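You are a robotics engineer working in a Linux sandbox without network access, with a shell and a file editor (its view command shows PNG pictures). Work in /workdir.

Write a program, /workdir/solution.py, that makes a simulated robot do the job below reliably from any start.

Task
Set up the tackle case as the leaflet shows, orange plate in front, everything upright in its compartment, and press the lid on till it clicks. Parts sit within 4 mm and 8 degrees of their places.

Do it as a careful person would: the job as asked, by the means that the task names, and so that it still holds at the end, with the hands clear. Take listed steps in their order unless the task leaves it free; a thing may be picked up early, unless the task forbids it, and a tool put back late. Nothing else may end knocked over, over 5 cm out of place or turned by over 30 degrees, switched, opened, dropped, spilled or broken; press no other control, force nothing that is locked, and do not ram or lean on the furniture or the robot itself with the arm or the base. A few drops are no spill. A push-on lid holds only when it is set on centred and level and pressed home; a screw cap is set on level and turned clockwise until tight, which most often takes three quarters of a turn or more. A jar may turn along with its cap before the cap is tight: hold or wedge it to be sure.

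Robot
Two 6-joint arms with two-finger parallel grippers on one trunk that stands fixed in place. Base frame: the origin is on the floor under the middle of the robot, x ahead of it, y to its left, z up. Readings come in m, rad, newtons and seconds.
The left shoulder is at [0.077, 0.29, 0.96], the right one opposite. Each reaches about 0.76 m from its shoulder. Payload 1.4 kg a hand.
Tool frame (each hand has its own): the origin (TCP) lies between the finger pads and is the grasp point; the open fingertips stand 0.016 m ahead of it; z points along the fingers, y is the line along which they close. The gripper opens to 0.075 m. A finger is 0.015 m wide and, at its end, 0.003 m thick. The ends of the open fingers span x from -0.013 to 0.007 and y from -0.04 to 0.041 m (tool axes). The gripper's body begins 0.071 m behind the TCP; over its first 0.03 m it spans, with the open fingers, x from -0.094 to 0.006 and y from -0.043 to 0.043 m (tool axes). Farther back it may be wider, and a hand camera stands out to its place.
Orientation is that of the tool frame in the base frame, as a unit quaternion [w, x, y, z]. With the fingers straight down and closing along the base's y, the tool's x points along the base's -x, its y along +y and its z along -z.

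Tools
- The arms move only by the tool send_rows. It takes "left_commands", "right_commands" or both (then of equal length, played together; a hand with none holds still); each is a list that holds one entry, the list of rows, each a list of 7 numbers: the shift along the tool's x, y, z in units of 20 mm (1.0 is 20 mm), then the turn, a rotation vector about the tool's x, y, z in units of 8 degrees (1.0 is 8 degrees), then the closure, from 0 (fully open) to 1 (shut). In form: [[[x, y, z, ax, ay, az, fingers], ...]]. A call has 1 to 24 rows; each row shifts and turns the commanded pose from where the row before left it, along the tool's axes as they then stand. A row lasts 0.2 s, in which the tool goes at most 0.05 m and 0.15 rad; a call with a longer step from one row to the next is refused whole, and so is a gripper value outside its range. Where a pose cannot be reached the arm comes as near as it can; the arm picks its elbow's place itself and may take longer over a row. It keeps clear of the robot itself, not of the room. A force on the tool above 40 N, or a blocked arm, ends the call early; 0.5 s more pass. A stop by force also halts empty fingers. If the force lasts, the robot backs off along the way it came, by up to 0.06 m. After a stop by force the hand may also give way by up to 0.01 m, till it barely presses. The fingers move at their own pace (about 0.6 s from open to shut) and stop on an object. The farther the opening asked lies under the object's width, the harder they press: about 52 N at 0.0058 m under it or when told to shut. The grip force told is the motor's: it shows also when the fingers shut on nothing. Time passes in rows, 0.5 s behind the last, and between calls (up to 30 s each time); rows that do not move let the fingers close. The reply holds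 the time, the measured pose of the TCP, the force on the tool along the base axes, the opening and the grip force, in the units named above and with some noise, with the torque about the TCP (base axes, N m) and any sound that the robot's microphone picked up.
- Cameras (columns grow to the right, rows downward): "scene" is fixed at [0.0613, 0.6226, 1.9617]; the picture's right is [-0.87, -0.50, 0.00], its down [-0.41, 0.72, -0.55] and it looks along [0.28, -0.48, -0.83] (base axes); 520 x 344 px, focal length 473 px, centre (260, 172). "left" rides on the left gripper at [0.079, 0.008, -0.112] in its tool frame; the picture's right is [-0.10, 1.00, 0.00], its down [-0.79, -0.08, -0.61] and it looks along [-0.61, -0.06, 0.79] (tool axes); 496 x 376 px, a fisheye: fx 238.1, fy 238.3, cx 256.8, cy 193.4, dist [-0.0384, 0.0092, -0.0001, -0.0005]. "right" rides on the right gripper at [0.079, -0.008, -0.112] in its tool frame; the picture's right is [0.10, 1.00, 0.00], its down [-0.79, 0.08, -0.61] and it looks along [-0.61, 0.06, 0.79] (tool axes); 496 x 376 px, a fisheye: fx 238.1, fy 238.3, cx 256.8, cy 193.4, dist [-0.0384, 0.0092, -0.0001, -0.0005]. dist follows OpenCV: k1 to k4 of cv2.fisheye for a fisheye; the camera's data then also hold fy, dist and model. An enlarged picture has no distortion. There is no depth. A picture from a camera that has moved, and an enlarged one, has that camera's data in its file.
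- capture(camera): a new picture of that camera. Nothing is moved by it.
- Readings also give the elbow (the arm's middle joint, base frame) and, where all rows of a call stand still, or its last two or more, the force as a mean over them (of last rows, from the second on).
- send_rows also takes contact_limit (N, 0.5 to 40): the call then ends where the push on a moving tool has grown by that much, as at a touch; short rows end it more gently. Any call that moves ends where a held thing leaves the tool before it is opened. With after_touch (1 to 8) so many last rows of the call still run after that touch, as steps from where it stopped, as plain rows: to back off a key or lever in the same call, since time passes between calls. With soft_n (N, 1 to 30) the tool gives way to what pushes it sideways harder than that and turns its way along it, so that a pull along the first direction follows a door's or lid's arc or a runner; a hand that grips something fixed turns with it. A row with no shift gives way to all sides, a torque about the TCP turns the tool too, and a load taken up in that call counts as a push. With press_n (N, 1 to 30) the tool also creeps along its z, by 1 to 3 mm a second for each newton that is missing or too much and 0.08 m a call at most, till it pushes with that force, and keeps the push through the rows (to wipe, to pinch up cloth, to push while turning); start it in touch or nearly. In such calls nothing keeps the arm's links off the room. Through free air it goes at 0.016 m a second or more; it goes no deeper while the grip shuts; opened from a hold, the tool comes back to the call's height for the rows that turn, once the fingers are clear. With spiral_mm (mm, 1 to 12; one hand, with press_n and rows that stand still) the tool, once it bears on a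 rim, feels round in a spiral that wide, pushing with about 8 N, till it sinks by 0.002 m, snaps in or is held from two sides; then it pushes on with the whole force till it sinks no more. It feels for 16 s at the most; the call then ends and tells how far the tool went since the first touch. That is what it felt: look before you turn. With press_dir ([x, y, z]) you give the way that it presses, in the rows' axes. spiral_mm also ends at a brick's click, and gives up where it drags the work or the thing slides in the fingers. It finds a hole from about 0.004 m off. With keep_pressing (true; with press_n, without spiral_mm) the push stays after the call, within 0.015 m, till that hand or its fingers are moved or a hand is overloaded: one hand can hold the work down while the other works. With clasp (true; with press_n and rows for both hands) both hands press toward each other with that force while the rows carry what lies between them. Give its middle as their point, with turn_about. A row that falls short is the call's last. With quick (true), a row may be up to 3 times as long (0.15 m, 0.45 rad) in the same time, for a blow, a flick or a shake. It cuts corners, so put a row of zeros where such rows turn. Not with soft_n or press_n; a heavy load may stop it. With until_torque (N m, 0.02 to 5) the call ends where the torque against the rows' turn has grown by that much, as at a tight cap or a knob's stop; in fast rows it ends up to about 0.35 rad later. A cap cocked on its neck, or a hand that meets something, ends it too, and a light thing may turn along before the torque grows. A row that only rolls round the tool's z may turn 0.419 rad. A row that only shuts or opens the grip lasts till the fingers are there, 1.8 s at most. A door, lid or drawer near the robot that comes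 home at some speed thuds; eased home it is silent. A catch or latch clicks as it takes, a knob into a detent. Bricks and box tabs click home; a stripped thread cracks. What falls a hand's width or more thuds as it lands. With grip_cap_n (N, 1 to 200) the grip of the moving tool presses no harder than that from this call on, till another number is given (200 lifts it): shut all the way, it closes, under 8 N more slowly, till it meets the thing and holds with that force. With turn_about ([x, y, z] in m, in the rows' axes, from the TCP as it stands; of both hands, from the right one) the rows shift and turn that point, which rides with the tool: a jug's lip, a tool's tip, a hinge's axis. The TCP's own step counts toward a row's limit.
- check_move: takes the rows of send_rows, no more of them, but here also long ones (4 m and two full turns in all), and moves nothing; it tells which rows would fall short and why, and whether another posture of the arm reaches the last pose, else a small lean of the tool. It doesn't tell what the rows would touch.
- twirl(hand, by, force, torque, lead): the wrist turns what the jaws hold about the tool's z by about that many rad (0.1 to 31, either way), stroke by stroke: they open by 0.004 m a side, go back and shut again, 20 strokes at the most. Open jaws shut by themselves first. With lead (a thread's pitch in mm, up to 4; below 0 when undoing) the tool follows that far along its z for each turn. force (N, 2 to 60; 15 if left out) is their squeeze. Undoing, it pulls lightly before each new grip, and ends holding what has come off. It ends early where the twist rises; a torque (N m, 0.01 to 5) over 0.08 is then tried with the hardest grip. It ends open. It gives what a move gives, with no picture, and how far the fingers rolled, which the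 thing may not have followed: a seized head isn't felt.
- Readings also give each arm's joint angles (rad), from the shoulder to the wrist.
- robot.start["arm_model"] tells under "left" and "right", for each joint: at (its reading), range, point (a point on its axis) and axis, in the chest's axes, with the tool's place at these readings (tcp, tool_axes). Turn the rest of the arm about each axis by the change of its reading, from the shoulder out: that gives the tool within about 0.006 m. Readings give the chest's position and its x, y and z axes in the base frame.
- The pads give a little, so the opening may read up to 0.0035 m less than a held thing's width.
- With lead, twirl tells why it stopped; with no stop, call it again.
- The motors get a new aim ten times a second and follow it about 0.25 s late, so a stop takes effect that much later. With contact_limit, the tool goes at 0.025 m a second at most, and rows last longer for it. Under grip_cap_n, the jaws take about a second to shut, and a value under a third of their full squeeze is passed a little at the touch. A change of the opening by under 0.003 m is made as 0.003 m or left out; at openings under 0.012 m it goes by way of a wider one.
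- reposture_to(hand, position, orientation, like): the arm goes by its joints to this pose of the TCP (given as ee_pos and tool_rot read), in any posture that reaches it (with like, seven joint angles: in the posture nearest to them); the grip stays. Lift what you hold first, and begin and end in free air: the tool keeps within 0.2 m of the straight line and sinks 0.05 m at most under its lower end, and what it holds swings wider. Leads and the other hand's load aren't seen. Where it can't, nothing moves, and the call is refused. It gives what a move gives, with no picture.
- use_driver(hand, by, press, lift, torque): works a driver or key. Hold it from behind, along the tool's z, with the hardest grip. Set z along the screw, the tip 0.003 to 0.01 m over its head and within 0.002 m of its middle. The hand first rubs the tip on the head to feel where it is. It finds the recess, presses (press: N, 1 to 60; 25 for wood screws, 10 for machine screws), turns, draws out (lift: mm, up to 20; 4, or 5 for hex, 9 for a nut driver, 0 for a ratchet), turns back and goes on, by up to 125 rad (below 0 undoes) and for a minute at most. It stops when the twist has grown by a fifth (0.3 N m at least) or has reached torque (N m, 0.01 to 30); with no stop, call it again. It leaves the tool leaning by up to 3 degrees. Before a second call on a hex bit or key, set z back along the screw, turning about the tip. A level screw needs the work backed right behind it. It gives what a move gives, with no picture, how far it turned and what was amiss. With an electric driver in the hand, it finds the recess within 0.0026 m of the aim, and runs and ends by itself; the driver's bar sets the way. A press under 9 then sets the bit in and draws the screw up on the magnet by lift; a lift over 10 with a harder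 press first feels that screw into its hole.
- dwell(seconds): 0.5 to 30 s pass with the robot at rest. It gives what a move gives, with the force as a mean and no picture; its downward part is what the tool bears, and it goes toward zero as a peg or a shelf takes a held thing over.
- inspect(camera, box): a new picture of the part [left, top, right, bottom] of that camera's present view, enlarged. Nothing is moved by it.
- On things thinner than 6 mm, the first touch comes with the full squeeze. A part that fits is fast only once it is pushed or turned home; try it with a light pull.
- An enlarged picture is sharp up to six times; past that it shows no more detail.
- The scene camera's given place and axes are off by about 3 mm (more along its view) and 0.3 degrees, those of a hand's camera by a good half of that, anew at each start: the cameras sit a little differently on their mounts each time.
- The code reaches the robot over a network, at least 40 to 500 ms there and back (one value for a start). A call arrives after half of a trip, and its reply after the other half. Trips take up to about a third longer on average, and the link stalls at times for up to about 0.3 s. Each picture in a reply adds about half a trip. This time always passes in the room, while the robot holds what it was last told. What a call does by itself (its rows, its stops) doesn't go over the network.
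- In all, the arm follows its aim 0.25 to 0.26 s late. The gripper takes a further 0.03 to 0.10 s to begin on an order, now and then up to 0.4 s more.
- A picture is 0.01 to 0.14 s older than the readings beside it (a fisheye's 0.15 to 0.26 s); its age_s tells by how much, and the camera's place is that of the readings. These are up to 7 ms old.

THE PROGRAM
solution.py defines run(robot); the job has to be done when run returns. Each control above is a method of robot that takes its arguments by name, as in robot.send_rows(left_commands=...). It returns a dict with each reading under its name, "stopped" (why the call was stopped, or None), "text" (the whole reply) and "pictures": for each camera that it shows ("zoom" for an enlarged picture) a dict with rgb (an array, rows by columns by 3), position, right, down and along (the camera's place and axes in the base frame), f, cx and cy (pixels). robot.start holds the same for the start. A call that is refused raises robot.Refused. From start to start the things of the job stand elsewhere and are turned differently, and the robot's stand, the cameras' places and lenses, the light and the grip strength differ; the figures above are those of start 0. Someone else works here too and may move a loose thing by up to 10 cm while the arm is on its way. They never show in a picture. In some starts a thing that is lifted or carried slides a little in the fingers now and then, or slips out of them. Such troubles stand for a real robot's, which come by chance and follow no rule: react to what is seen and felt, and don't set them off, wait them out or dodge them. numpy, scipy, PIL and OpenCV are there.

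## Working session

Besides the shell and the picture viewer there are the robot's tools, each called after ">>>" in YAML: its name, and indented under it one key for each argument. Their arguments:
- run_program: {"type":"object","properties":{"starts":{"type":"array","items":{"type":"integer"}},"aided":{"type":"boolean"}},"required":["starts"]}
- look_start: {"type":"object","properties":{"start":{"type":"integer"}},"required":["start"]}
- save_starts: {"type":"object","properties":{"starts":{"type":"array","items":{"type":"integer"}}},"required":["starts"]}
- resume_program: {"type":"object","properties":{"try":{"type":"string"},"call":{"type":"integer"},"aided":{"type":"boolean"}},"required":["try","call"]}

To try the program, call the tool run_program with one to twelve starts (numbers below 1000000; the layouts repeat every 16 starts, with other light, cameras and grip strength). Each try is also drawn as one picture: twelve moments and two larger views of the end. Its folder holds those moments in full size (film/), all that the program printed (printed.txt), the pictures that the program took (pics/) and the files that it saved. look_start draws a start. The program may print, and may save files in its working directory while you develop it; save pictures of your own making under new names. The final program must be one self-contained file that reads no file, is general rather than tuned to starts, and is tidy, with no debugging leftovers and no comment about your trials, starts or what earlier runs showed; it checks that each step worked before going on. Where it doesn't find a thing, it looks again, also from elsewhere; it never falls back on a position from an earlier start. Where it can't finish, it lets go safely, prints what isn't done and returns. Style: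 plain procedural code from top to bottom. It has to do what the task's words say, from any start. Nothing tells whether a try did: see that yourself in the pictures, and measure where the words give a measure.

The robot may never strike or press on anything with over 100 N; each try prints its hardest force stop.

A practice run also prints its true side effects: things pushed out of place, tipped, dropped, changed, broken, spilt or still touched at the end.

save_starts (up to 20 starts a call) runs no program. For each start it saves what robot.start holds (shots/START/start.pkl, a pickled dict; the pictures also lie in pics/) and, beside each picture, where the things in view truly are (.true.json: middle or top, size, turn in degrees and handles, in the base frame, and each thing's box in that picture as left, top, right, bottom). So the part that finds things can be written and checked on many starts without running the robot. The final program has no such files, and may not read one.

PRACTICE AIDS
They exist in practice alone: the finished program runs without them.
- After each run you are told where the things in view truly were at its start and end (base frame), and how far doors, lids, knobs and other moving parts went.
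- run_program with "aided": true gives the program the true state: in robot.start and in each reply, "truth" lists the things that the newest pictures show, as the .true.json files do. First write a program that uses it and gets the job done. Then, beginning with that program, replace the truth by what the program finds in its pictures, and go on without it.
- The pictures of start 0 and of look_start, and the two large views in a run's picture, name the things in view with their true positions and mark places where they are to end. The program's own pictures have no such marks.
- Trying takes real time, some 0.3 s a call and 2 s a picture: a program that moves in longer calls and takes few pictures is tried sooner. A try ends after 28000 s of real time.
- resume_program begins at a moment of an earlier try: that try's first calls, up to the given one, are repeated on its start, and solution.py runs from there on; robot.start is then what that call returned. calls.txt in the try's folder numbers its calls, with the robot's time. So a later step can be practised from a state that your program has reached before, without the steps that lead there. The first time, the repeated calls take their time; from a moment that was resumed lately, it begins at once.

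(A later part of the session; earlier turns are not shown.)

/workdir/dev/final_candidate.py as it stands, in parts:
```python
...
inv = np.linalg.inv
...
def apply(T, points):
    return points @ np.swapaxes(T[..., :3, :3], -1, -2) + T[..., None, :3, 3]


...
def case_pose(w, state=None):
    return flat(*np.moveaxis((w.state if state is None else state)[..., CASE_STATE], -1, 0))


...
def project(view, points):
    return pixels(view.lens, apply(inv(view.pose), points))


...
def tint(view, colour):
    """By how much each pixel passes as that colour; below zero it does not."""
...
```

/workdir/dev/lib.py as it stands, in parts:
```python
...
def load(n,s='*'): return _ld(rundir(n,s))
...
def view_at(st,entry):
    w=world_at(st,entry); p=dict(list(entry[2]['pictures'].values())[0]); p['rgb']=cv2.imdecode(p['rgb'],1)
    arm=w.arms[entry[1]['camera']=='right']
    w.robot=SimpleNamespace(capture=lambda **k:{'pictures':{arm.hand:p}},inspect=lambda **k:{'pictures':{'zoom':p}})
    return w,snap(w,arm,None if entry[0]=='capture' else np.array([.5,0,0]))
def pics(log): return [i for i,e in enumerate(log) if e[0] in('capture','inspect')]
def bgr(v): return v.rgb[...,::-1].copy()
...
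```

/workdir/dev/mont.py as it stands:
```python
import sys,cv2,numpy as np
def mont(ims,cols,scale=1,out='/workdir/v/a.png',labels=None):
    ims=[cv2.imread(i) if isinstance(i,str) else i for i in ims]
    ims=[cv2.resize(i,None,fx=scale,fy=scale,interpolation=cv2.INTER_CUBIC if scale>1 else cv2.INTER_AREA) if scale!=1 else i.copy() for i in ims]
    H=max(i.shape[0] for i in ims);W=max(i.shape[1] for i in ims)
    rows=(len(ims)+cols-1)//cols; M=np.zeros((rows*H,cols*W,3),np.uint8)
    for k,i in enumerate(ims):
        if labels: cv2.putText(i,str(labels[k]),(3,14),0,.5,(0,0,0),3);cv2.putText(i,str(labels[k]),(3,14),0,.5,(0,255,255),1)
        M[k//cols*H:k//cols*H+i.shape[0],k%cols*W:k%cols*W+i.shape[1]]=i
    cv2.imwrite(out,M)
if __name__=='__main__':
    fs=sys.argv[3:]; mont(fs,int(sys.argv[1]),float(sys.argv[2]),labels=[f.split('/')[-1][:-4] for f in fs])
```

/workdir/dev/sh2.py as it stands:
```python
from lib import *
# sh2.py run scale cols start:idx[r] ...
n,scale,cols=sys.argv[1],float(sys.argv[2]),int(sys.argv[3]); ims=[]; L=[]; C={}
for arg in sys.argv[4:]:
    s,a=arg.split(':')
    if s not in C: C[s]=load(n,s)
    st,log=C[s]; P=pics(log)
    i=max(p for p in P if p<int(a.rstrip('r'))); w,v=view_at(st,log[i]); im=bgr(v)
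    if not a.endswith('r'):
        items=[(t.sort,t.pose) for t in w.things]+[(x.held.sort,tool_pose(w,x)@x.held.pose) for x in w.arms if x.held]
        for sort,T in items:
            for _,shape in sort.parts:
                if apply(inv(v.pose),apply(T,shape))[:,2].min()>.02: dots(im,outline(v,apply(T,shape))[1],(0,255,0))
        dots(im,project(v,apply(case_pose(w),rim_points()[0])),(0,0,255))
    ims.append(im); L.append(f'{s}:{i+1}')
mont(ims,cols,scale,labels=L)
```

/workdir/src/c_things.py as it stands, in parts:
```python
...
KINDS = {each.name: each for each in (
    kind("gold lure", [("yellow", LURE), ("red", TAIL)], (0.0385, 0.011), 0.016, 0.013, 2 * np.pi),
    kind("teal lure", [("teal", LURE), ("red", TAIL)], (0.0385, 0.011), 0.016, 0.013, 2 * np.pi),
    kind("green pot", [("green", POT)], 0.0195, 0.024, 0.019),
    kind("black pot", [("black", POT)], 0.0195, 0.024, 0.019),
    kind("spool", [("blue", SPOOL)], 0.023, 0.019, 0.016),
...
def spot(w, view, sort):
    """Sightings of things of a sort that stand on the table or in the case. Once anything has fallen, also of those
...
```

>>> run_program:
  starts: [213,214,215,216,217,218,219,220]

```text
start 213: the program ran to its end; ended at 1385 s after 895 calls; force stops 0; side effects: none; picture: runs/077_start213/film.png
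truly, at the start (base frame, m): tackle case middle [0.55, -0.027, 0.761], turned -93.0 degrees; divider middle [0.37, -0.3, 0.766], turned -90.0 degrees; divider middle [0.37, -0.336, 0.766], turned -90.0 degrees; divider middle [0.37, -0.372, 0.766], turned -90.0 degrees; divider middle [0.37, -0.408, 0.766], turned -90.0 degrees; divider middle [0.37, -0.444, 0.766], turned -90.0 degrees; divider middle [0.37, -0.48, 0.766], turned -90.0 degrees; gold jigging lure middle [0.732, 0.192, 0.748], turned 174.0 degrees; teal jigging lure middle [0.373, 0.132, 0.748], turned -150.0 degrees; green bait pot middle [0.4, 0.018, 0.752], turned -116.0 degrees; blue line spool middle [0.43, 0.358, 0.749], turned -168.0 degrees; blue line spool middle [0.362, -0.198, 0.749], turned -180.0 degrees; black bait pot middle [0.519, 0.335, 0.752], turned -29.0 degrees; red bobber middle [0.308, -0.36, 0.757], turned 5.0 degrees; yellow bobber middle [0.551, 0.241, 0.757], turned -88.0 degrees; pink depth weight middle [0.607, 0.185, 0.755], turned 61.0 degrees
truly, at the end (base frame, m): tackle case middle [0.441, -0.014, 0.761], turned -89.0 degrees; divider middle [0.503, -0.014, 0.762], turned -89.0 degrees; divider middle [0.382, -0.084, 0.762], turned -90.0 degrees; divider middle [0.441, 0.054, 0.762], turned -89.0 degrees; divider middle [0.38, 0.054, 0.762], turned -89.0 degrees; divider middle [0.442, -0.083, 0.762], turned -89.0 degrees; divider middle [0.381, -0.015, 0.762], turned -89.0 degrees; gold jigging lure middle [0.5, 0.052, 0.752], turned -87.0 degrees; teal jigging lure middle [0.504, -0.083, 0.752], turned -90.0 degrees; green bait pot middle [0.442, 0.088, 0.756], turned -55.0 degrees; blue line spool middle [0.441, 0.018, 0.753], turned 163.0 degrees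; blue line spool middle [0.441, -0.046, 0.753], turned 105.0 degrees; black bait pot middle [0.441, -0.117, 0.756], turned -13.0 degrees; red bobber middle [0.38, 0.09, 0.761], turned 96.0 degrees; yellow bobber middle [0.38, 0.02, 0.761], turned -73.0 degrees; pink depth weight middle [0.489, 0.109, 0.761], turned 119.0 degrees
Stopped: the pink weight could not be put in its place. Not in place: pink weight, purple weight, lid

start 214: the program ran to its end; ended at 1848 s after 1019 calls; force stops 0; side effects: none; picture: runs/077_start214/film.png
truly, at the start (base frame, m): tackle case middle [0.544, -0.104, 0.761], turned -90.0 degrees; divider middle [0.345, -0.329, 0.766], turned -84.0 degrees; divider middle [0.348, -0.365, 0.766], turned -84.0 degrees; divider middle [0.352, -0.401, 0.766], turned -84.0 degrees; divider middle [0.356, -0.437, 0.766], turned -84.0 degrees; divider middle [0.359, -0.472, 0.766], turned -84.0 degrees; divider middle [0.363, -0.508, 0.766], turned -84.0 degrees; gold jigging lure middle [0.581, 0.333, 0.748], turned 44.0 degrees; teal jigging lure middle [0.399, -0.065, 0.748], turned 83.0 degrees; green bait pot middle [0.59, 0.155, 0.752], turned -113.0 degrees; blue line spool middle [0.414, 0.18, 0.749], turned 137.0 degrees; blue line spool middle [0.31, -0.238, 0.749], turned 169.0 degrees; black bait pot middle [0.406, -0.179, 0.752], turned -73.0 degrees; red bobber middle [0.366, 0.11, 0.757], turned -96.0 degrees; yellow bobber middle [0.393, 0.042, 0.757], turned -89.0 degrees; pink depth weight middle [0.734, 0.142, 0.755], turned -55.0 degrees
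truly, at the end (base frame, m): tackle case middle [0.448, -0.069, 0.761], turned -90.0 degrees; divider middle [0.389, -0.138, 0.762], turned -90.0 degrees; divider middle [0.388, -0.07, 0.762], turned -90.0 degrees; divider middle [0.449, 0.0, 0.762], turned -90.0 degrees; divider middle [0.388, -0.002, 0.762], turned -90.0 degrees; divider middle [0.45, -0.137, 0.762], turned -90.0 degrees; divider middle [0.51, -0.069, 0.762], turned -90.0 degrees; gold jigging lure middle [0.511, -0.001, 0.752], turned -90.0 degrees; teal jigging lure middle [0.51, -0.138, 0.752], turned -90.0 degrees; green bait pot middle [0.447, 0.035, 0.756], turned -67.0 degrees; blue line spool middle [0.449, -0.038, 0.753], turned -163.0 degrees; blue line spool middle [0.449, -0.101, 0.753], turned 63.0 degrees; black bait pot middle [0.448, -0.173, 0.756], turned -118.0 degrees; red bobber middle [0.388, 0.034, 0.761], turned 174.0 degrees; yellow bobber middle [0.387, -0.033, 0.761], turned -75.0 degrees; pink depth weight middle [0.388, -0.103, 0.759], turned -144.0 degrees

start 215: the program ran to its end; ended at 2159 s after 1349 calls; force stops 0; side effects: none; picture: runs/077_start215/film.png
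truly, at the start (base frame, m): tackle case middle [0.662, 0.055, 0.761], turned -91.0 degrees; divider middle [0.492, -0.081, 0.766], turned -93.0 degrees; divider middle [0.49, -0.117, 0.766], turned -93.0 degrees; divider middle [0.488, -0.153, 0.766], turned -93.0 degrees; divider middle [0.486, -0.189, 0.766], turned -93.0 degrees; divider middle [0.484, -0.225, 0.766], turned -93.0 degrees; divider middle [0.482, -0.26, 0.766], turned -93.0 degrees; gold jigging lure middle [0.649, 0.415, 0.748], turned -112.0 degrees; teal jigging lure middle [0.491, 0.403, 0.748], turned -75.0 degrees; green bait pot middle [0.468, 0.246, 0.752], turned -30.0 degrees; blue line spool middle [0.644, 0.301, 0.749], turned -180.0 degrees; blue line spool middle [0.474, 0.18, 0.749], turned 92.0 degrees; black bait pot middle [0.426, 0.101, 0.752], turned -119.0 degrees; red bobber middle [0.531, 0.048, 0.757], turned -87.0 degrees; yellow bobber middle [0.473, 0.021, 0.757], turned 137.0 degrees; pink depth weight middle [0.757, 0.36, 0.755], turned -11.0 degrees
truly, at the end (base frame, m): tackle case middle [0.477, 0.099, 0.761], turned -89.0 degrees; divider middle [0.539, 0.101, 0.762], turned -89.0 degrees; divider middle [0.478, 0.168, 0.762], turned -89.0 degrees; divider middle [0.418, 0.099, 0.762], turned -89.0 degrees; divider middle [0.419, 0.03, 0.762], turned -89.0 degrees; divider middle [0.417, 0.167, 0.762], turned -89.0 degrees; divider middle [0.479, 0.031, 0.762], turned -89.0 degrees; gold jigging lure middle [0.54, 0.169, 0.752], turned -90.0 degrees; teal jigging lure middle [0.539, 0.029, 0.752], turned -89.0 degrees; green bait pot middle [0.478, 0.202, 0.756], turned 0.0 degrees; blue line spool middle [0.478, 0.069, 0.753], turned 180.0 degrees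; blue line spool middle [0.478, 0.131, 0.753], turned 62.0 degrees; black bait pot middle [0.478, -0.003, 0.756], turned -89.0 degrees; red bobber middle [0.416, 0.202, 0.761], turned -56.0 degrees; yellow bobber middle [0.418, 0.133, 0.761], turned 151.0 degrees; pink depth weight middle [0.417, 0.064, 0.759], turned -39.0 degrees
Stopped: no purple weight was found. Not in place: purple weight, lid

start 216: the program ran to its end; ended at 1853 s after 869 calls; force stops 0; side effects: none; picture: runs/077_start216/film.png
truly, at the start (base frame, m): tackle case middle [0.574, 0.047, 0.761], turned -86.0 degrees; divider middle [0.423, -0.224, 0.766], turned -90.0 degrees; divider middle [0.423, -0.26, 0.766], turned -90.0 degrees; divider middle [0.422, -0.296, 0.766], turned -90.0 degrees; divider middle [0.422, -0.332, 0.766], turned -90.0 degrees; divider middle [0.422, -0.368, 0.766], turned -90.0 degrees; divider middle [0.422, -0.404, 0.766], turned -90.0 degrees; gold jigging lure middle [0.726, 0.476, 0.748], turned 139.0 degrees; teal jigging lure middle [0.387, 0.245, 0.748], turned 72.0 degrees; green bait pot middle [0.42, 0.076, 0.752], turned 112.0 degrees; blue line spool middle [0.699, 0.288, 0.749], turned 148.0 degrees; blue line spool middle [0.422, -0.069, 0.749], turned 157.0 degrees; black bait pot middle [0.503, 0.402, 0.752], turned -4.0 degrees; red bobber middle [0.445, -0.162, 0.757], turned -60.0 degrees; yellow bobber middle [0.427, 0.367, 0.757], turned -153.0 degrees; pink depth weight middle [0.716, 0.153, 0.755], turned 18.0 degrees
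truly, at the end (base frame, m): tackle case middle [0.433, 0.04, 0.761], turned -88.0 degrees; divider middle [0.496, 0.042, 0.762], turned -88.0 degrees; divider middle [0.375, -0.031, 0.762], turned -88.0 degrees; divider middle [0.433, 0.108, 0.762], turned -88.0 degrees; divider middle [0.436, -0.029, 0.762], turned -88.0 degrees; divider middle [0.371, 0.106, 0.762], turned -88.0 degrees; divider middle [0.373, 0.038, 0.762], turned -88.0 degrees; gold jigging lure middle [0.491, 0.11, 0.752], turned -88.0 degrees; teal jigging lure middle [0.428, 0.121, 0.786], turned 1.0 degrees; green bait pot middle [0.387, 0.468, 0.752], turned 157.0 degrees; blue line spool middle [0.699, 0.288, 0.749], turned 148.0 degrees; blue line spool middle [0.39, -0.525, 0.749], turned 98.0 degrees; black bait pot middle [0.503, 0.402, 0.752], turned -4.0 degrees; red bobber middle [0.445, -0.162, 0.757], turned -60.0 degrees; yellow bobber middle [0.427, 0.367, 0.757], turned -153.0 degrees; pink depth weight middle [0.716, 0.153, 0.755], turned 18.0 degrees
Stopped: the teal lure could not be put in its place. Not in place: teal lure, green pot, spool, spool, black pot, red bobber, yellow bobber, pink weight, purple weight, lid

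start 217: the program ran to its end; ended at 1670 s after 1051 calls; force stops 0; side effects: none; picture: runs/077_start217/film.png
truly, at the start (base frame, m): tackle case middle [0.563, -0.063, 0.761], turned 98.0 degrees; divider middle [0.428, -0.272, 0.766], turned -94.0 degrees; divider middle [0.425, -0.308, 0.766], turned -94.0 degrees; divider middle [0.422, -0.344, 0.766], turned -94.0 degrees; divider middle [0.42, -0.38, 0.766], turned -94.0 degrees; divider middle [0.417, -0.416, 0.766], turned -94.0 degrees; divider middle [0.414, -0.452, 0.766], turned -94.0 degrees; gold jigging lure middle [0.729, 0.24, 0.748], turned -27.0 degrees; teal jigging lure middle [0.612, 0.133, 0.748], turned 178.0 degrees; green bait pot middle [0.581, 0.321, 0.752], turned 98.0 degrees; blue line spool middle [0.444, 0.367, 0.749], turned 95.0 degrees; blue line spool middle [0.387, -0.121, 0.749], turned 88.0 degrees; black bait pot middle [0.595, 0.201, 0.752], turned 66.0 degrees; red bobber middle [0.384, -0.008, 0.757], turned 1.0 degrees; yellow bobber middle [0.503, 0.212, 0.757], turned 87.0 degrees; pink depth weight middle [0.453, 0.144, 0.755], turned 19.0 degrees
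truly, at the end (base frame, m): tackle case middle [0.438, 0.021, 0.761], turned -92.0 degrees; divider middle [0.5, 0.018, 0.762], turned -92.0 degrees; divider middle [0.441, 0.089, 0.762], turned -92.0 degrees; divider middle [0.437, -0.048, 0.762], turned -92.0 degrees; divider middle [0.38, 0.091, 0.762], turned -92.0 degrees; divider middle [0.379, 0.023, 0.762], turned -92.0 degrees; divider middle [0.376, -0.046, 0.762], turned -92.0 degrees; gold jigging lure middle [0.502, 0.086, 0.752], turned -92.0 degrees; teal jigging lure middle [0.497, -0.051, 0.752], turned -92.0 degrees; green bait pot middle [0.443, 0.124, 0.756], turned 95.0 degrees; blue line spool middle [0.44, -0.013, 0.753], turned 74.0 degrees; blue line spool middle [0.443, 0.053, 0.753], turned 19.0 degrees; black bait pot middle [0.435, -0.083, 0.756], turned 85.0 degrees; red bobber middle [0.366, 0.106, 0.76], turned -18.0 degrees; yellow bobber middle [0.379, 0.057, 0.761], turned 40.0 degrees; pink depth weight middle [0.377, -0.011, 0.759], turned 34.0 degrees
Stopped: no purple weight was found. Not in place: purple weight, lid

start 218: the program ran to its end; ended at 1873 s after 1147 calls; force stops 0; side effects: none; picture: runs/077_start218/film.png
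truly, at the start (base frame, m): tackle case middle [0.573, -0.01, 0.761], turned -83.0 degrees; divider middle [0.38, -0.18, 0.766], turned -86.0 degrees; divider middle [0.382, -0.216, 0.766], turned -86.0 degrees; divider middle [0.384, -0.252, 0.766], turned -86.0 degrees; divider middle [0.387, -0.288, 0.766], turned -86.0 degrees; divider middle [0.389, -0.324, 0.766], turned -86.0 degrees; divider middle [0.392, -0.36, 0.766], turned -86.0 degrees; gold jigging lure middle [0.454, 0.419, 0.748], turned -89.0 degrees; teal jigging lure middle [0.647, 0.286, 0.748], turned -85.0 degrees; green bait pot middle [0.391, 0.175, 0.752], turned 57.0 degrees; blue line spool middle [0.513, 0.348, 0.749], turned -23.0 degrees; blue line spool middle [0.412, -0.014, 0.749], turned 86.0 degrees; black bait pot middle [0.39, 0.078, 0.752], turned -172.0 degrees; red bobber middle [0.511, 0.189, 0.757], turned 62.0 degrees; yellow bobber middle [0.459, 0.245, 0.757], turned -88.0 degrees; pink depth weight middle [0.595, 0.26, 0.755], turned 11.0 degrees
truly, at the end (base frame, m): tackle case middle [0.428, 0.056, 0.761], turned -91.0 degrees; divider middle [0.491, 0.055, 0.762], turned -91.0 degrees; divider middle [0.37, 0.126, 0.762], turned -91.0 degrees; divider middle [0.428, -0.013, 0.762], turned -91.0 degrees; divider middle [0.367, -0.012, 0.762], turned -91.0 degrees; divider middle [0.368, 0.057, 0.762], turned -91.0 degrees; divider middle [0.431, 0.125, 0.762], turned -91.0 degrees; gold jigging lure middle [0.492, 0.125, 0.752], turned -91.0 degrees; teal jigging lure middle [0.49, -0.016, 0.752], turned -91.0 degrees; green bait pot middle [0.431, 0.159, 0.756], turned 131.0 degrees; blue line spool middle [0.429, 0.024, 0.753], turned -40.0 degrees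; blue line spool middle [0.431, 0.089, 0.753], turned 85.0 degrees; black bait pot middle [0.426, -0.046, 0.756], turned -129.0 degrees; red bobber middle [0.371, 0.161, 0.761], turned 91.0 degrees; yellow bobber middle [0.37, 0.091, 0.761], turned -135.0 degrees; pink depth weight middle [0.367, 0.023, 0.759], turned -11.0 degrees

start 219: the program ran to its end; ended at 2154 s after 1075 calls; force stops 0; side effects: none; picture: runs/077_start219/film.png
truly, at the start (base frame, m): tackle case middle [0.545, -0.062, 0.761], turned -88.0 degrees; divider middle [0.341, -0.348, 0.766], turned -77.0 degrees; divider middle [0.349, -0.383, 0.766], turned -77.0 degrees; divider middle [0.358, -0.418, 0.766], turned -77.0 degrees; divider middle [0.366, -0.453, 0.766], turned -77.0 degrees; divider middle [0.375, -0.488, 0.766], turned -77.0 degrees; divider middle [0.383, -0.523, 0.766], turned -77.0 degrees; gold jigging lure middle [0.336, -0.022, 0.748], turned -79.0 degrees; teal jigging lure middle [0.354, 0.104, 0.748], turned -1.0 degrees; green bait pot middle [0.486, -0.274, 0.752], turned 0.0 degrees; blue line spool middle [0.384, 0.232, 0.749], turned -10.0 degrees; blue line spool middle [0.316, -0.175, 0.749], turned 78.0 degrees; black bait pot middle [0.615, 0.146, 0.752], turned 119.0 degrees; red bobber middle [0.413, -0.25, 0.757], turned -20.0 degrees; yellow bobber middle [0.414, 0.353, 0.757], turned -155.0 degrees; pink depth weight middle [0.394, -0.139, 0.755], turned -16.0 degrees
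truly, at the end (base frame, m): tackle case middle [0.43, 0.002, 0.761], turned -83.0 degrees; divider middle [0.379, -0.074, 0.762], turned -83.0 degrees; divider middle [0.491, 0.01, 0.762], turned -83.0 degrees; divider middle [0.371, -0.005, 0.762], turned -83.0 degrees; divider middle [0.439, -0.065, 0.762], turned -83.0 degrees; divider middle [0.423, 0.07, 0.762], turned -83.0 degrees; divider middle [0.362, 0.063, 0.762], turned -83.0 degrees; gold jigging lure middle [0.484, 0.077, 0.752], turned -83.0 degrees; teal jigging lure middle [0.501, -0.06, 0.752], turned -83.0 degrees; green bait pot middle [0.417, 0.105, 0.756], turned -38.0 degrees; blue line spool middle [0.427, 0.033, 0.753], turned 42.0 degrees; blue line spool middle [0.434, -0.029, 0.753], turned 72.0 degrees; black bait pot middle [0.442, -0.1, 0.756], turned 141.0 degrees; red bobber middle [0.358, 0.097, 0.761], turned -59.0 degrees; yellow bobber middle [0.366, 0.029, 0.761], turned 17.0 degrees; pink depth weight middle [0.374, -0.04, 0.759], turned 82.0 degrees

start 220: the program ran to its end; ended at 1770 s after 1048 calls; force stops 0; side effects: none; picture: runs/077_start220/film.png
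truly, at the start (base frame, m): tackle case middle [0.538, -0.07, 0.761], turned -88.0 degrees; divider middle [0.349, -0.264, 0.766], turned -94.0 degrees; divider middle [0.346, -0.3, 0.766], turned -94.0 degrees; divider middle [0.344, -0.336, 0.766], turned -94.0 degrees; divider middle [0.342, -0.372, 0.766], turned -94.0 degrees; divider middle [0.339, -0.408, 0.766], turned -94.0 degrees; divider middle [0.337, -0.444, 0.766], turned -94.0 degrees; gold jigging lure middle [0.399, -0.125, 0.748], turned 70.0 degrees; teal jigging lure middle [0.34, -0.016, 0.748], turned -179.0 degrees; green bait pot middle [0.693, -0.106, 0.752], turned 177.0 degrees; blue line spool middle [0.432, 0.363, 0.749], turned 81.0 degrees; blue line spool middle [0.318, -0.08, 0.749], turned -119.0 degrees; black bait pot middle [0.595, 0.151, 0.752], turned 22.0 degrees; red bobber middle [0.392, 0.296, 0.757], turned 88.0 degrees; yellow bobber middle [0.438, 0.29, 0.757], turned 96.0 degrees; pink depth weight middle [0.437, 0.193, 0.755], turned -38.0 degrees
truly, at the end (base frame, m): tackle case middle [0.431, -0.042, 0.761], turned -99.0 degrees; divider middle [0.362, -0.1, 0.762], turned -99.0 degrees; divider middle [0.372, -0.032, 0.762], turned -99.0 degrees; divider middle [0.443, 0.026, 0.762], turned -99.0 degrees; divider middle [0.493, -0.051, 0.762], turned -99.0 degrees; divider middle [0.383, 0.035, 0.762], turned -99.0 degrees; divider middle [0.422, -0.11, 0.762], turned -99.0 degrees; gold jigging lure middle [0.503, 0.016, 0.752], turned -100.0 degrees; teal jigging lure middle [0.482, -0.119, 0.752], turned -99.0 degrees; green bait pot middle [0.447, 0.059, 0.756], turned 123.0 degrees; blue line spool middle [0.437, -0.01, 0.753], turned 42.0 degrees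; blue line spool middle [0.429, -0.075, 0.753], turned -84.0 degrees; black bait pot middle [0.415, -0.145, 0.756], turned 44.0 degrees; red bobber middle [0.389, 0.069, 0.761], turned 65.0 degrees; yellow bobber middle [0.377, 0.0, 0.761], turned 28.0 degrees; pink depth weight middle [0.368, -0.068, 0.759], turned -31.0 degrees
```

```bash
cd /workdir; for s in 213 214 215 216 217 218 219 220; do echo "== $s"; grep "INJECT\|SLIP" runs/077_start$s/notes.txt | cut -c1-70 | paste -sd'|' | sed 's/INJECT //g'; done; for s in 213 215 216 217; do echo "=== $s"; n=$(grep -n INJECT runs/077_start$s/notes.txt | tail -1 | cut -d: -f1); tail -n +$n runs/077_start$s/notes.txt | grep -v "measure\|sunk\| up " | sed 's/np.float64//g;s/array//g' | cut -c1-130 | head -22; done
```

```text
== 213
66 teal lure 2 1|68 SLIP [0.369 0.168 0.081]|426 gold lure 3 15|428 SLIP [0.503 0.439 0.075]|782 pink weight 2 7|784 SLIP [0.462 0.046 0.083]
== 214
79 teal lure 2 6|81 SLIP [ 0.409 -0.119  0.08 ]|445 gold lure 4 0|447 SLIP [ 0.513 -0.003  0.083]|784 pink weight 2 2|786 SLIP [0.732 0.141 0.085]|810 pink weight 2 0|812 SLIP [0.685 0.157 0.077]|947 lid 3 8|949 SLIP [ 0.479 -0.498  0.112]
== 215
462 gold lure 2 13|464 SLIP [0.439 0.433 0.078]|487 teal lure 2 11|489 SLIP [0.475 0.407 0.075]|910 SLIP [0.751 0.36  0.068]|1012 purple weight 1 6|1014 SLIP [0.479 0.308 0.068]|1038 purple weight 2 14|1040 SLIP [ 0.412 -0.003  0.08 ]
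== 216
477 teal lure 2 11|479 SLIP [0.447 0.095 0.081]
== 217
109 teal lure 2 4|111 SLIP [0.558 0.197 0.076]|133 pink weight 3 0|135 SLIP [0.391 0.473 0.082]|494 gold lure 2 10|496 SLIP [0.576 0.393 0.076]|594 teal lure at 90, 0 4 0|596 SLIP [0.541 0.237 0.083]|948 purple weight 2 6|950 SLIP [0.381 0.088 0.08 ]
== 218
469 gold lure 1 6|471 SLIP [0.464 0.42  0.082]|537 teal lure 3 8|539 SLIP [0.542 0.463 0.076]|866 pink weight 3 0|868 SLIP [0.374 0.023 0.08 ]|933 purple weight 3 0|935 SLIP [ 0.372 -0.045  0.082]|1035 lid 2 0|1037 SLIP [ 0.745 -0.39   0.091]
== 219
57 gold lure 2 12|59 SLIP [0.369 0.197 0.083]|77 purple weight 1 6|79 SLIP [0.455 0.135 0.083]|129 pink weight 2 5|131 SLIP [ 0.36  -0.242  0.082]|153 teal lure 2 9|155 SLIP [0.386 0.387 0.08 ]|871 purple weight at 116, 0 2 13|873 SLIP [0.453 0.246 0.081]|948 purple weight 3 0|950 SLIP [ 0.386 -0.108  0.081]
== 220
67 teal lure 3 1|69 SLIP [0.357 0.161 0.082]|117 gold lure 2 9|119 SLIP [ 0.392 -0.447  0.082]|904 purple weight 3 0|906 SLIP [ 0.36  -0.139  0.087]|1004 lid 2 1|1006 SLIP [ 0.533 -0.46   0.104]
=== 213
782 INJECT pink weight 2 7
784 SLIP [0.462 0.046 0.083]
798 closer [('pink weight at 116, 0', (0.73))]
798 right pink weight at 116, 0 [0.483 0.106] 103 None
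798 right pink weight at 116, 0 [0.483 0.106] 103 None
798 right pink weight at 116, 0 [0.483 0.106] 103 None
798 aside pink weight at 116, 0 [0.483 0.106] None
802 closer [('pink weight at 116, 0', (0.77))]
802 right pink weight at 116, 0 [0.483 0.106] 104 None
802 right pink weight at 116, 0 [0.483 0.106] 104 None
802 right pink weight at 116, 0 [0.483 0.106] 104 None
802 aside pink weight at 116, 0 [0.483 0.106] None
807 closer [('pink weight at 116, 0', (0.68))]
807 right pink weight at 116, 0 [0.483 0.106] 113 None
807 right pink weight at 116, 0 [0.483 0.106] 113 None
807 right pink weight at 116, 0 [0.483 0.106] 113 None
807 aside pink weight at 116, 0 [0.483 0.106] None
811 closer [('pink weight at 116, 0', (0.66))]
811 right pink weight at 116, 0 [0.482 0.105] 2 None
811 right pink weight at 116, 0 [0.482 0.105] 2 None
811 right pink weight at 116, 0 [0.482 0.105] 2 None
811 aside pink weight at 116, 0 [0.482 0.105] None
=== 215
1038 INJECT purple weight 2 14
1040 SLIP [ 0.412 -0.003  0.08 ]
1112 closer []
1130 closer []
1191 closer []
1250 closer []
1269 closer []
=== 216
477 INJECT teal lure 2 11
479 SLIP [0.447 0.095 0.081]
506 closer []
523 closer []
539 closer []
555 closer []
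571 closer []
587 closer []
603 closer []
619 closer []
636 closer []
653 closer []
670 closer []
687 closer []
704 closer []
720 closer []
737 closer []
753 closer []
769 closer []
786 closer []
802 closer []
819 closer []
=== 217
948 INJECT purple weight 2 6
950 SLIP [0.381 0.088 0.08 ]
```

```bash
cd /workdir/dev; python3 sh2.py 77 0.6 4 213:787r 213:797 215:1043r 215:1111r 216:482 216:505 217:953r 217:1040r
```

```text
(no output)
```

View /workdir/v/a.png

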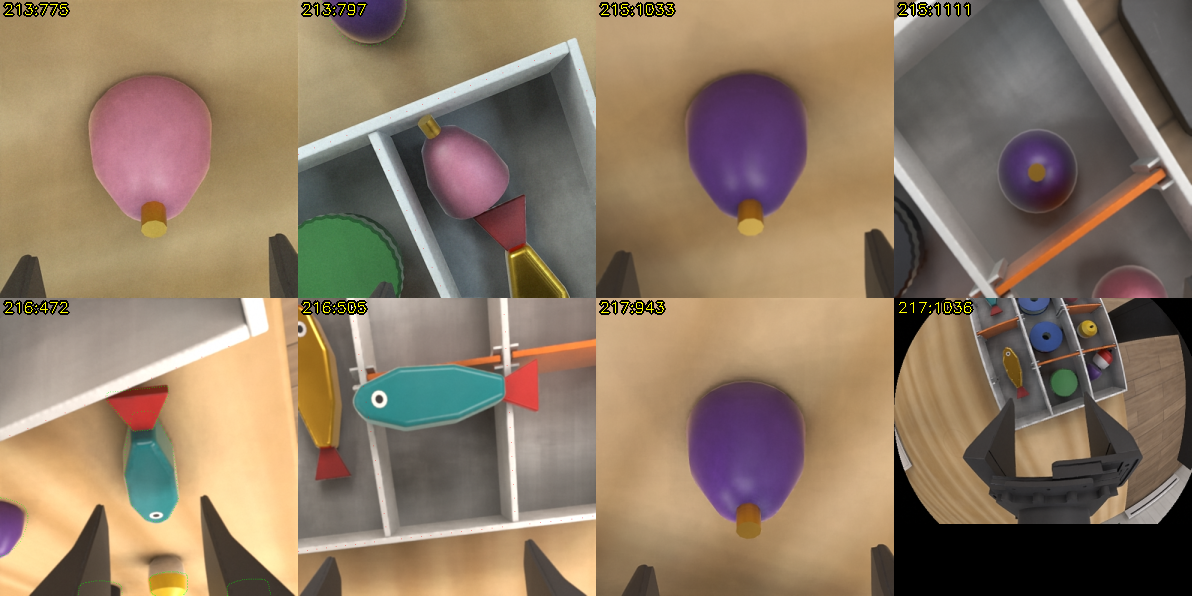

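```bash
cd /workdir/dev; sed -n '/1040 SLIP/,$p' ../runs/077_start215/notes.txt | sed 's/np.float64//g;s/array//g' | cut -c1-120 | head -30; cat > q51.py <<'E'
from lib import *
ims=[]
for s,calls in((215,(1045,1111,1129)),(217,(955,990,1036))):
    st,log=load(77,s); P=pics(log)
    for a in calls:
        i=max(p for p in P if p<a); w,v=view_at(st,log[i]); w.upset=True
        t=tint(v,'purple'); im=bgr(v); m=im.copy(); m[t>0]=(0,255,0)
        S=spot(w,v,KINDS['purple weight']); print(s,i+1,log[i][0],[(x.sort.name,(inv(case_pose(w))@x.pose)[:3,3].round(3),round(x.merit,2)) for x in S],[(t.sort.name,(inv(case_pose(w))@t.pose)[:3,3].round(3)) for t in w.things])
        if log[i][0]=='capture':
            c=project(v,apply(case_pose(w),np.array([[-.061,-.1 if s==215 else .1,.02]])))[0].astype(int); c=np.clip(c,50,[446,326])
            im,m=[cv2.resize(x[c[1]-50:c[1]+50,c[0]-50:c[0]+50],(496,496),interpolation=0) for x in(im,m)]
        ims+=[im,m]
mont(ims,6,0.4)
E
python3 q51.py
```

```text
1040 SLIP [ 0.412 -0.003  0.08 ]
1112 closer []
1130 closer []
1191 closer []
1250 closer []
1269 closer []
215 1033 inspect [('purple weight', array([ 0.004,  0.209, -0.   ]), np.float64(0.75))] [('lid', array([ 0.28 , -0.374, -0.001])), ('purple weight', array([ 0.004,  0.209, -0.001]))]
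215 1111 inspect [('purple weight', array([-0.061, -0.088,  0.003]), np.float64(0.62))] [('lid', array([ 0.28 , -0.374, -0.001]))]
215 1129 inspect [('purple weight', array([-0.061, -0.088,  0.002]), np.float64(0.64))] [('lid', array([ 0.28 , -0.374, -0.001]))]
217 954 capture [('purple weight at 116, 0', array([-0.05 ,  0.102,  0.003]), np.float64(0.9))] [('lid', array([ 0.253, -0.419, -0.001]))]
217 988 capture [('purple weight at 116, 0', array([-0.05 ,  0.102,  0.003]), np.float64(0.98))] [('lid', array([ 0.253, -0.419, -0.001]))]
217 1036 capture [('purple weight at 116, 0', array([-0.051,  0.1  ,  0.004]), np.float64(0.88))] [('lid', array([ 0.253, -0.419, -0.001]))]
```

View /workdir/v/a.png

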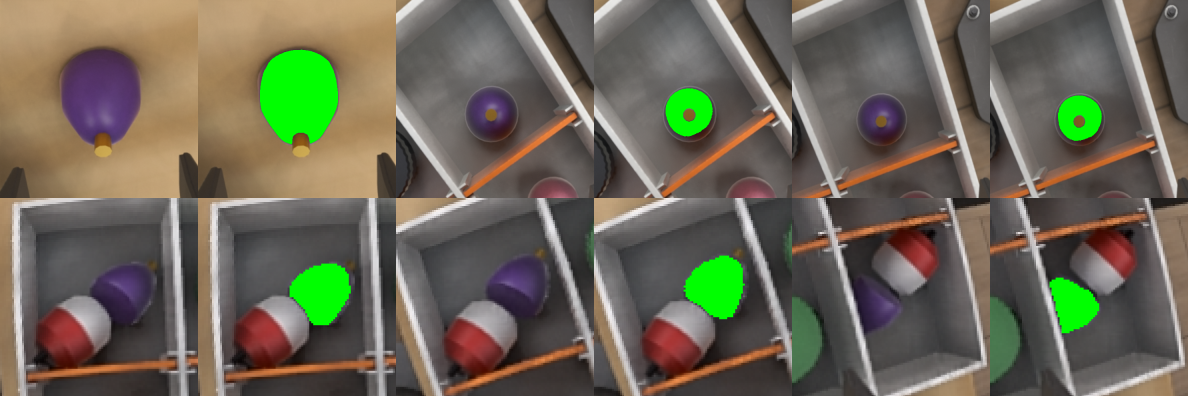

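```bash
cd /workdir; wc -l src/*; ls dev | head -100
```

```text
   382 src/a_base.py
   324 src/b_cam.py
   390 src/c_things.py
   385 src/d_plan.py
   836 src/e_work.py
  2317 total
a1.py
a2.py
a3.py
base.py
cam.py
d1.py
dry.py
ds.py
e2.py
e3.py
e4.py
e5.py
e6.py
ed.py
ev.py
f1.py
f2.py
f3.py
f4.py
f5.py
f6.py
f7.py
fin.py
final.py
final_candidate.py
fit1.py
fit2.py
fit3.py
fit4.py
fp.py
fq.py
fs.py
fs2.py
g1.py
g2.py
g3.py
hooks.py
k1.py
k2.py
kin.pkl
kin.py
lag.npy
last.py
lay.py
lib.py
m0.py
m1.py
map.py
mid.py
mk.sh
mont.py
n.sh
p1.py
p2.py
p3.py
p4.py
poses0.pkl
q1.py
q10.py
q11.py
q12.py
q13.py
q14.py
q15.py
q16.py
q2.py
q20.py
q21.py
q22.py
q23.py
q24.py
q3.py
q30.py
q31.py
q4.py
q40.py
q41.py
q42.py
q43.py
q44.py
q45.py
q46.py
q47.py
q48.py
q49.py
q5.py
q50.py
q51.py
q6.py
q7.py
q8.py
q9.py
r1.py
repo.pkl
res.py
sh2.py
show.py
since.npy
sum.sh
t.py
```

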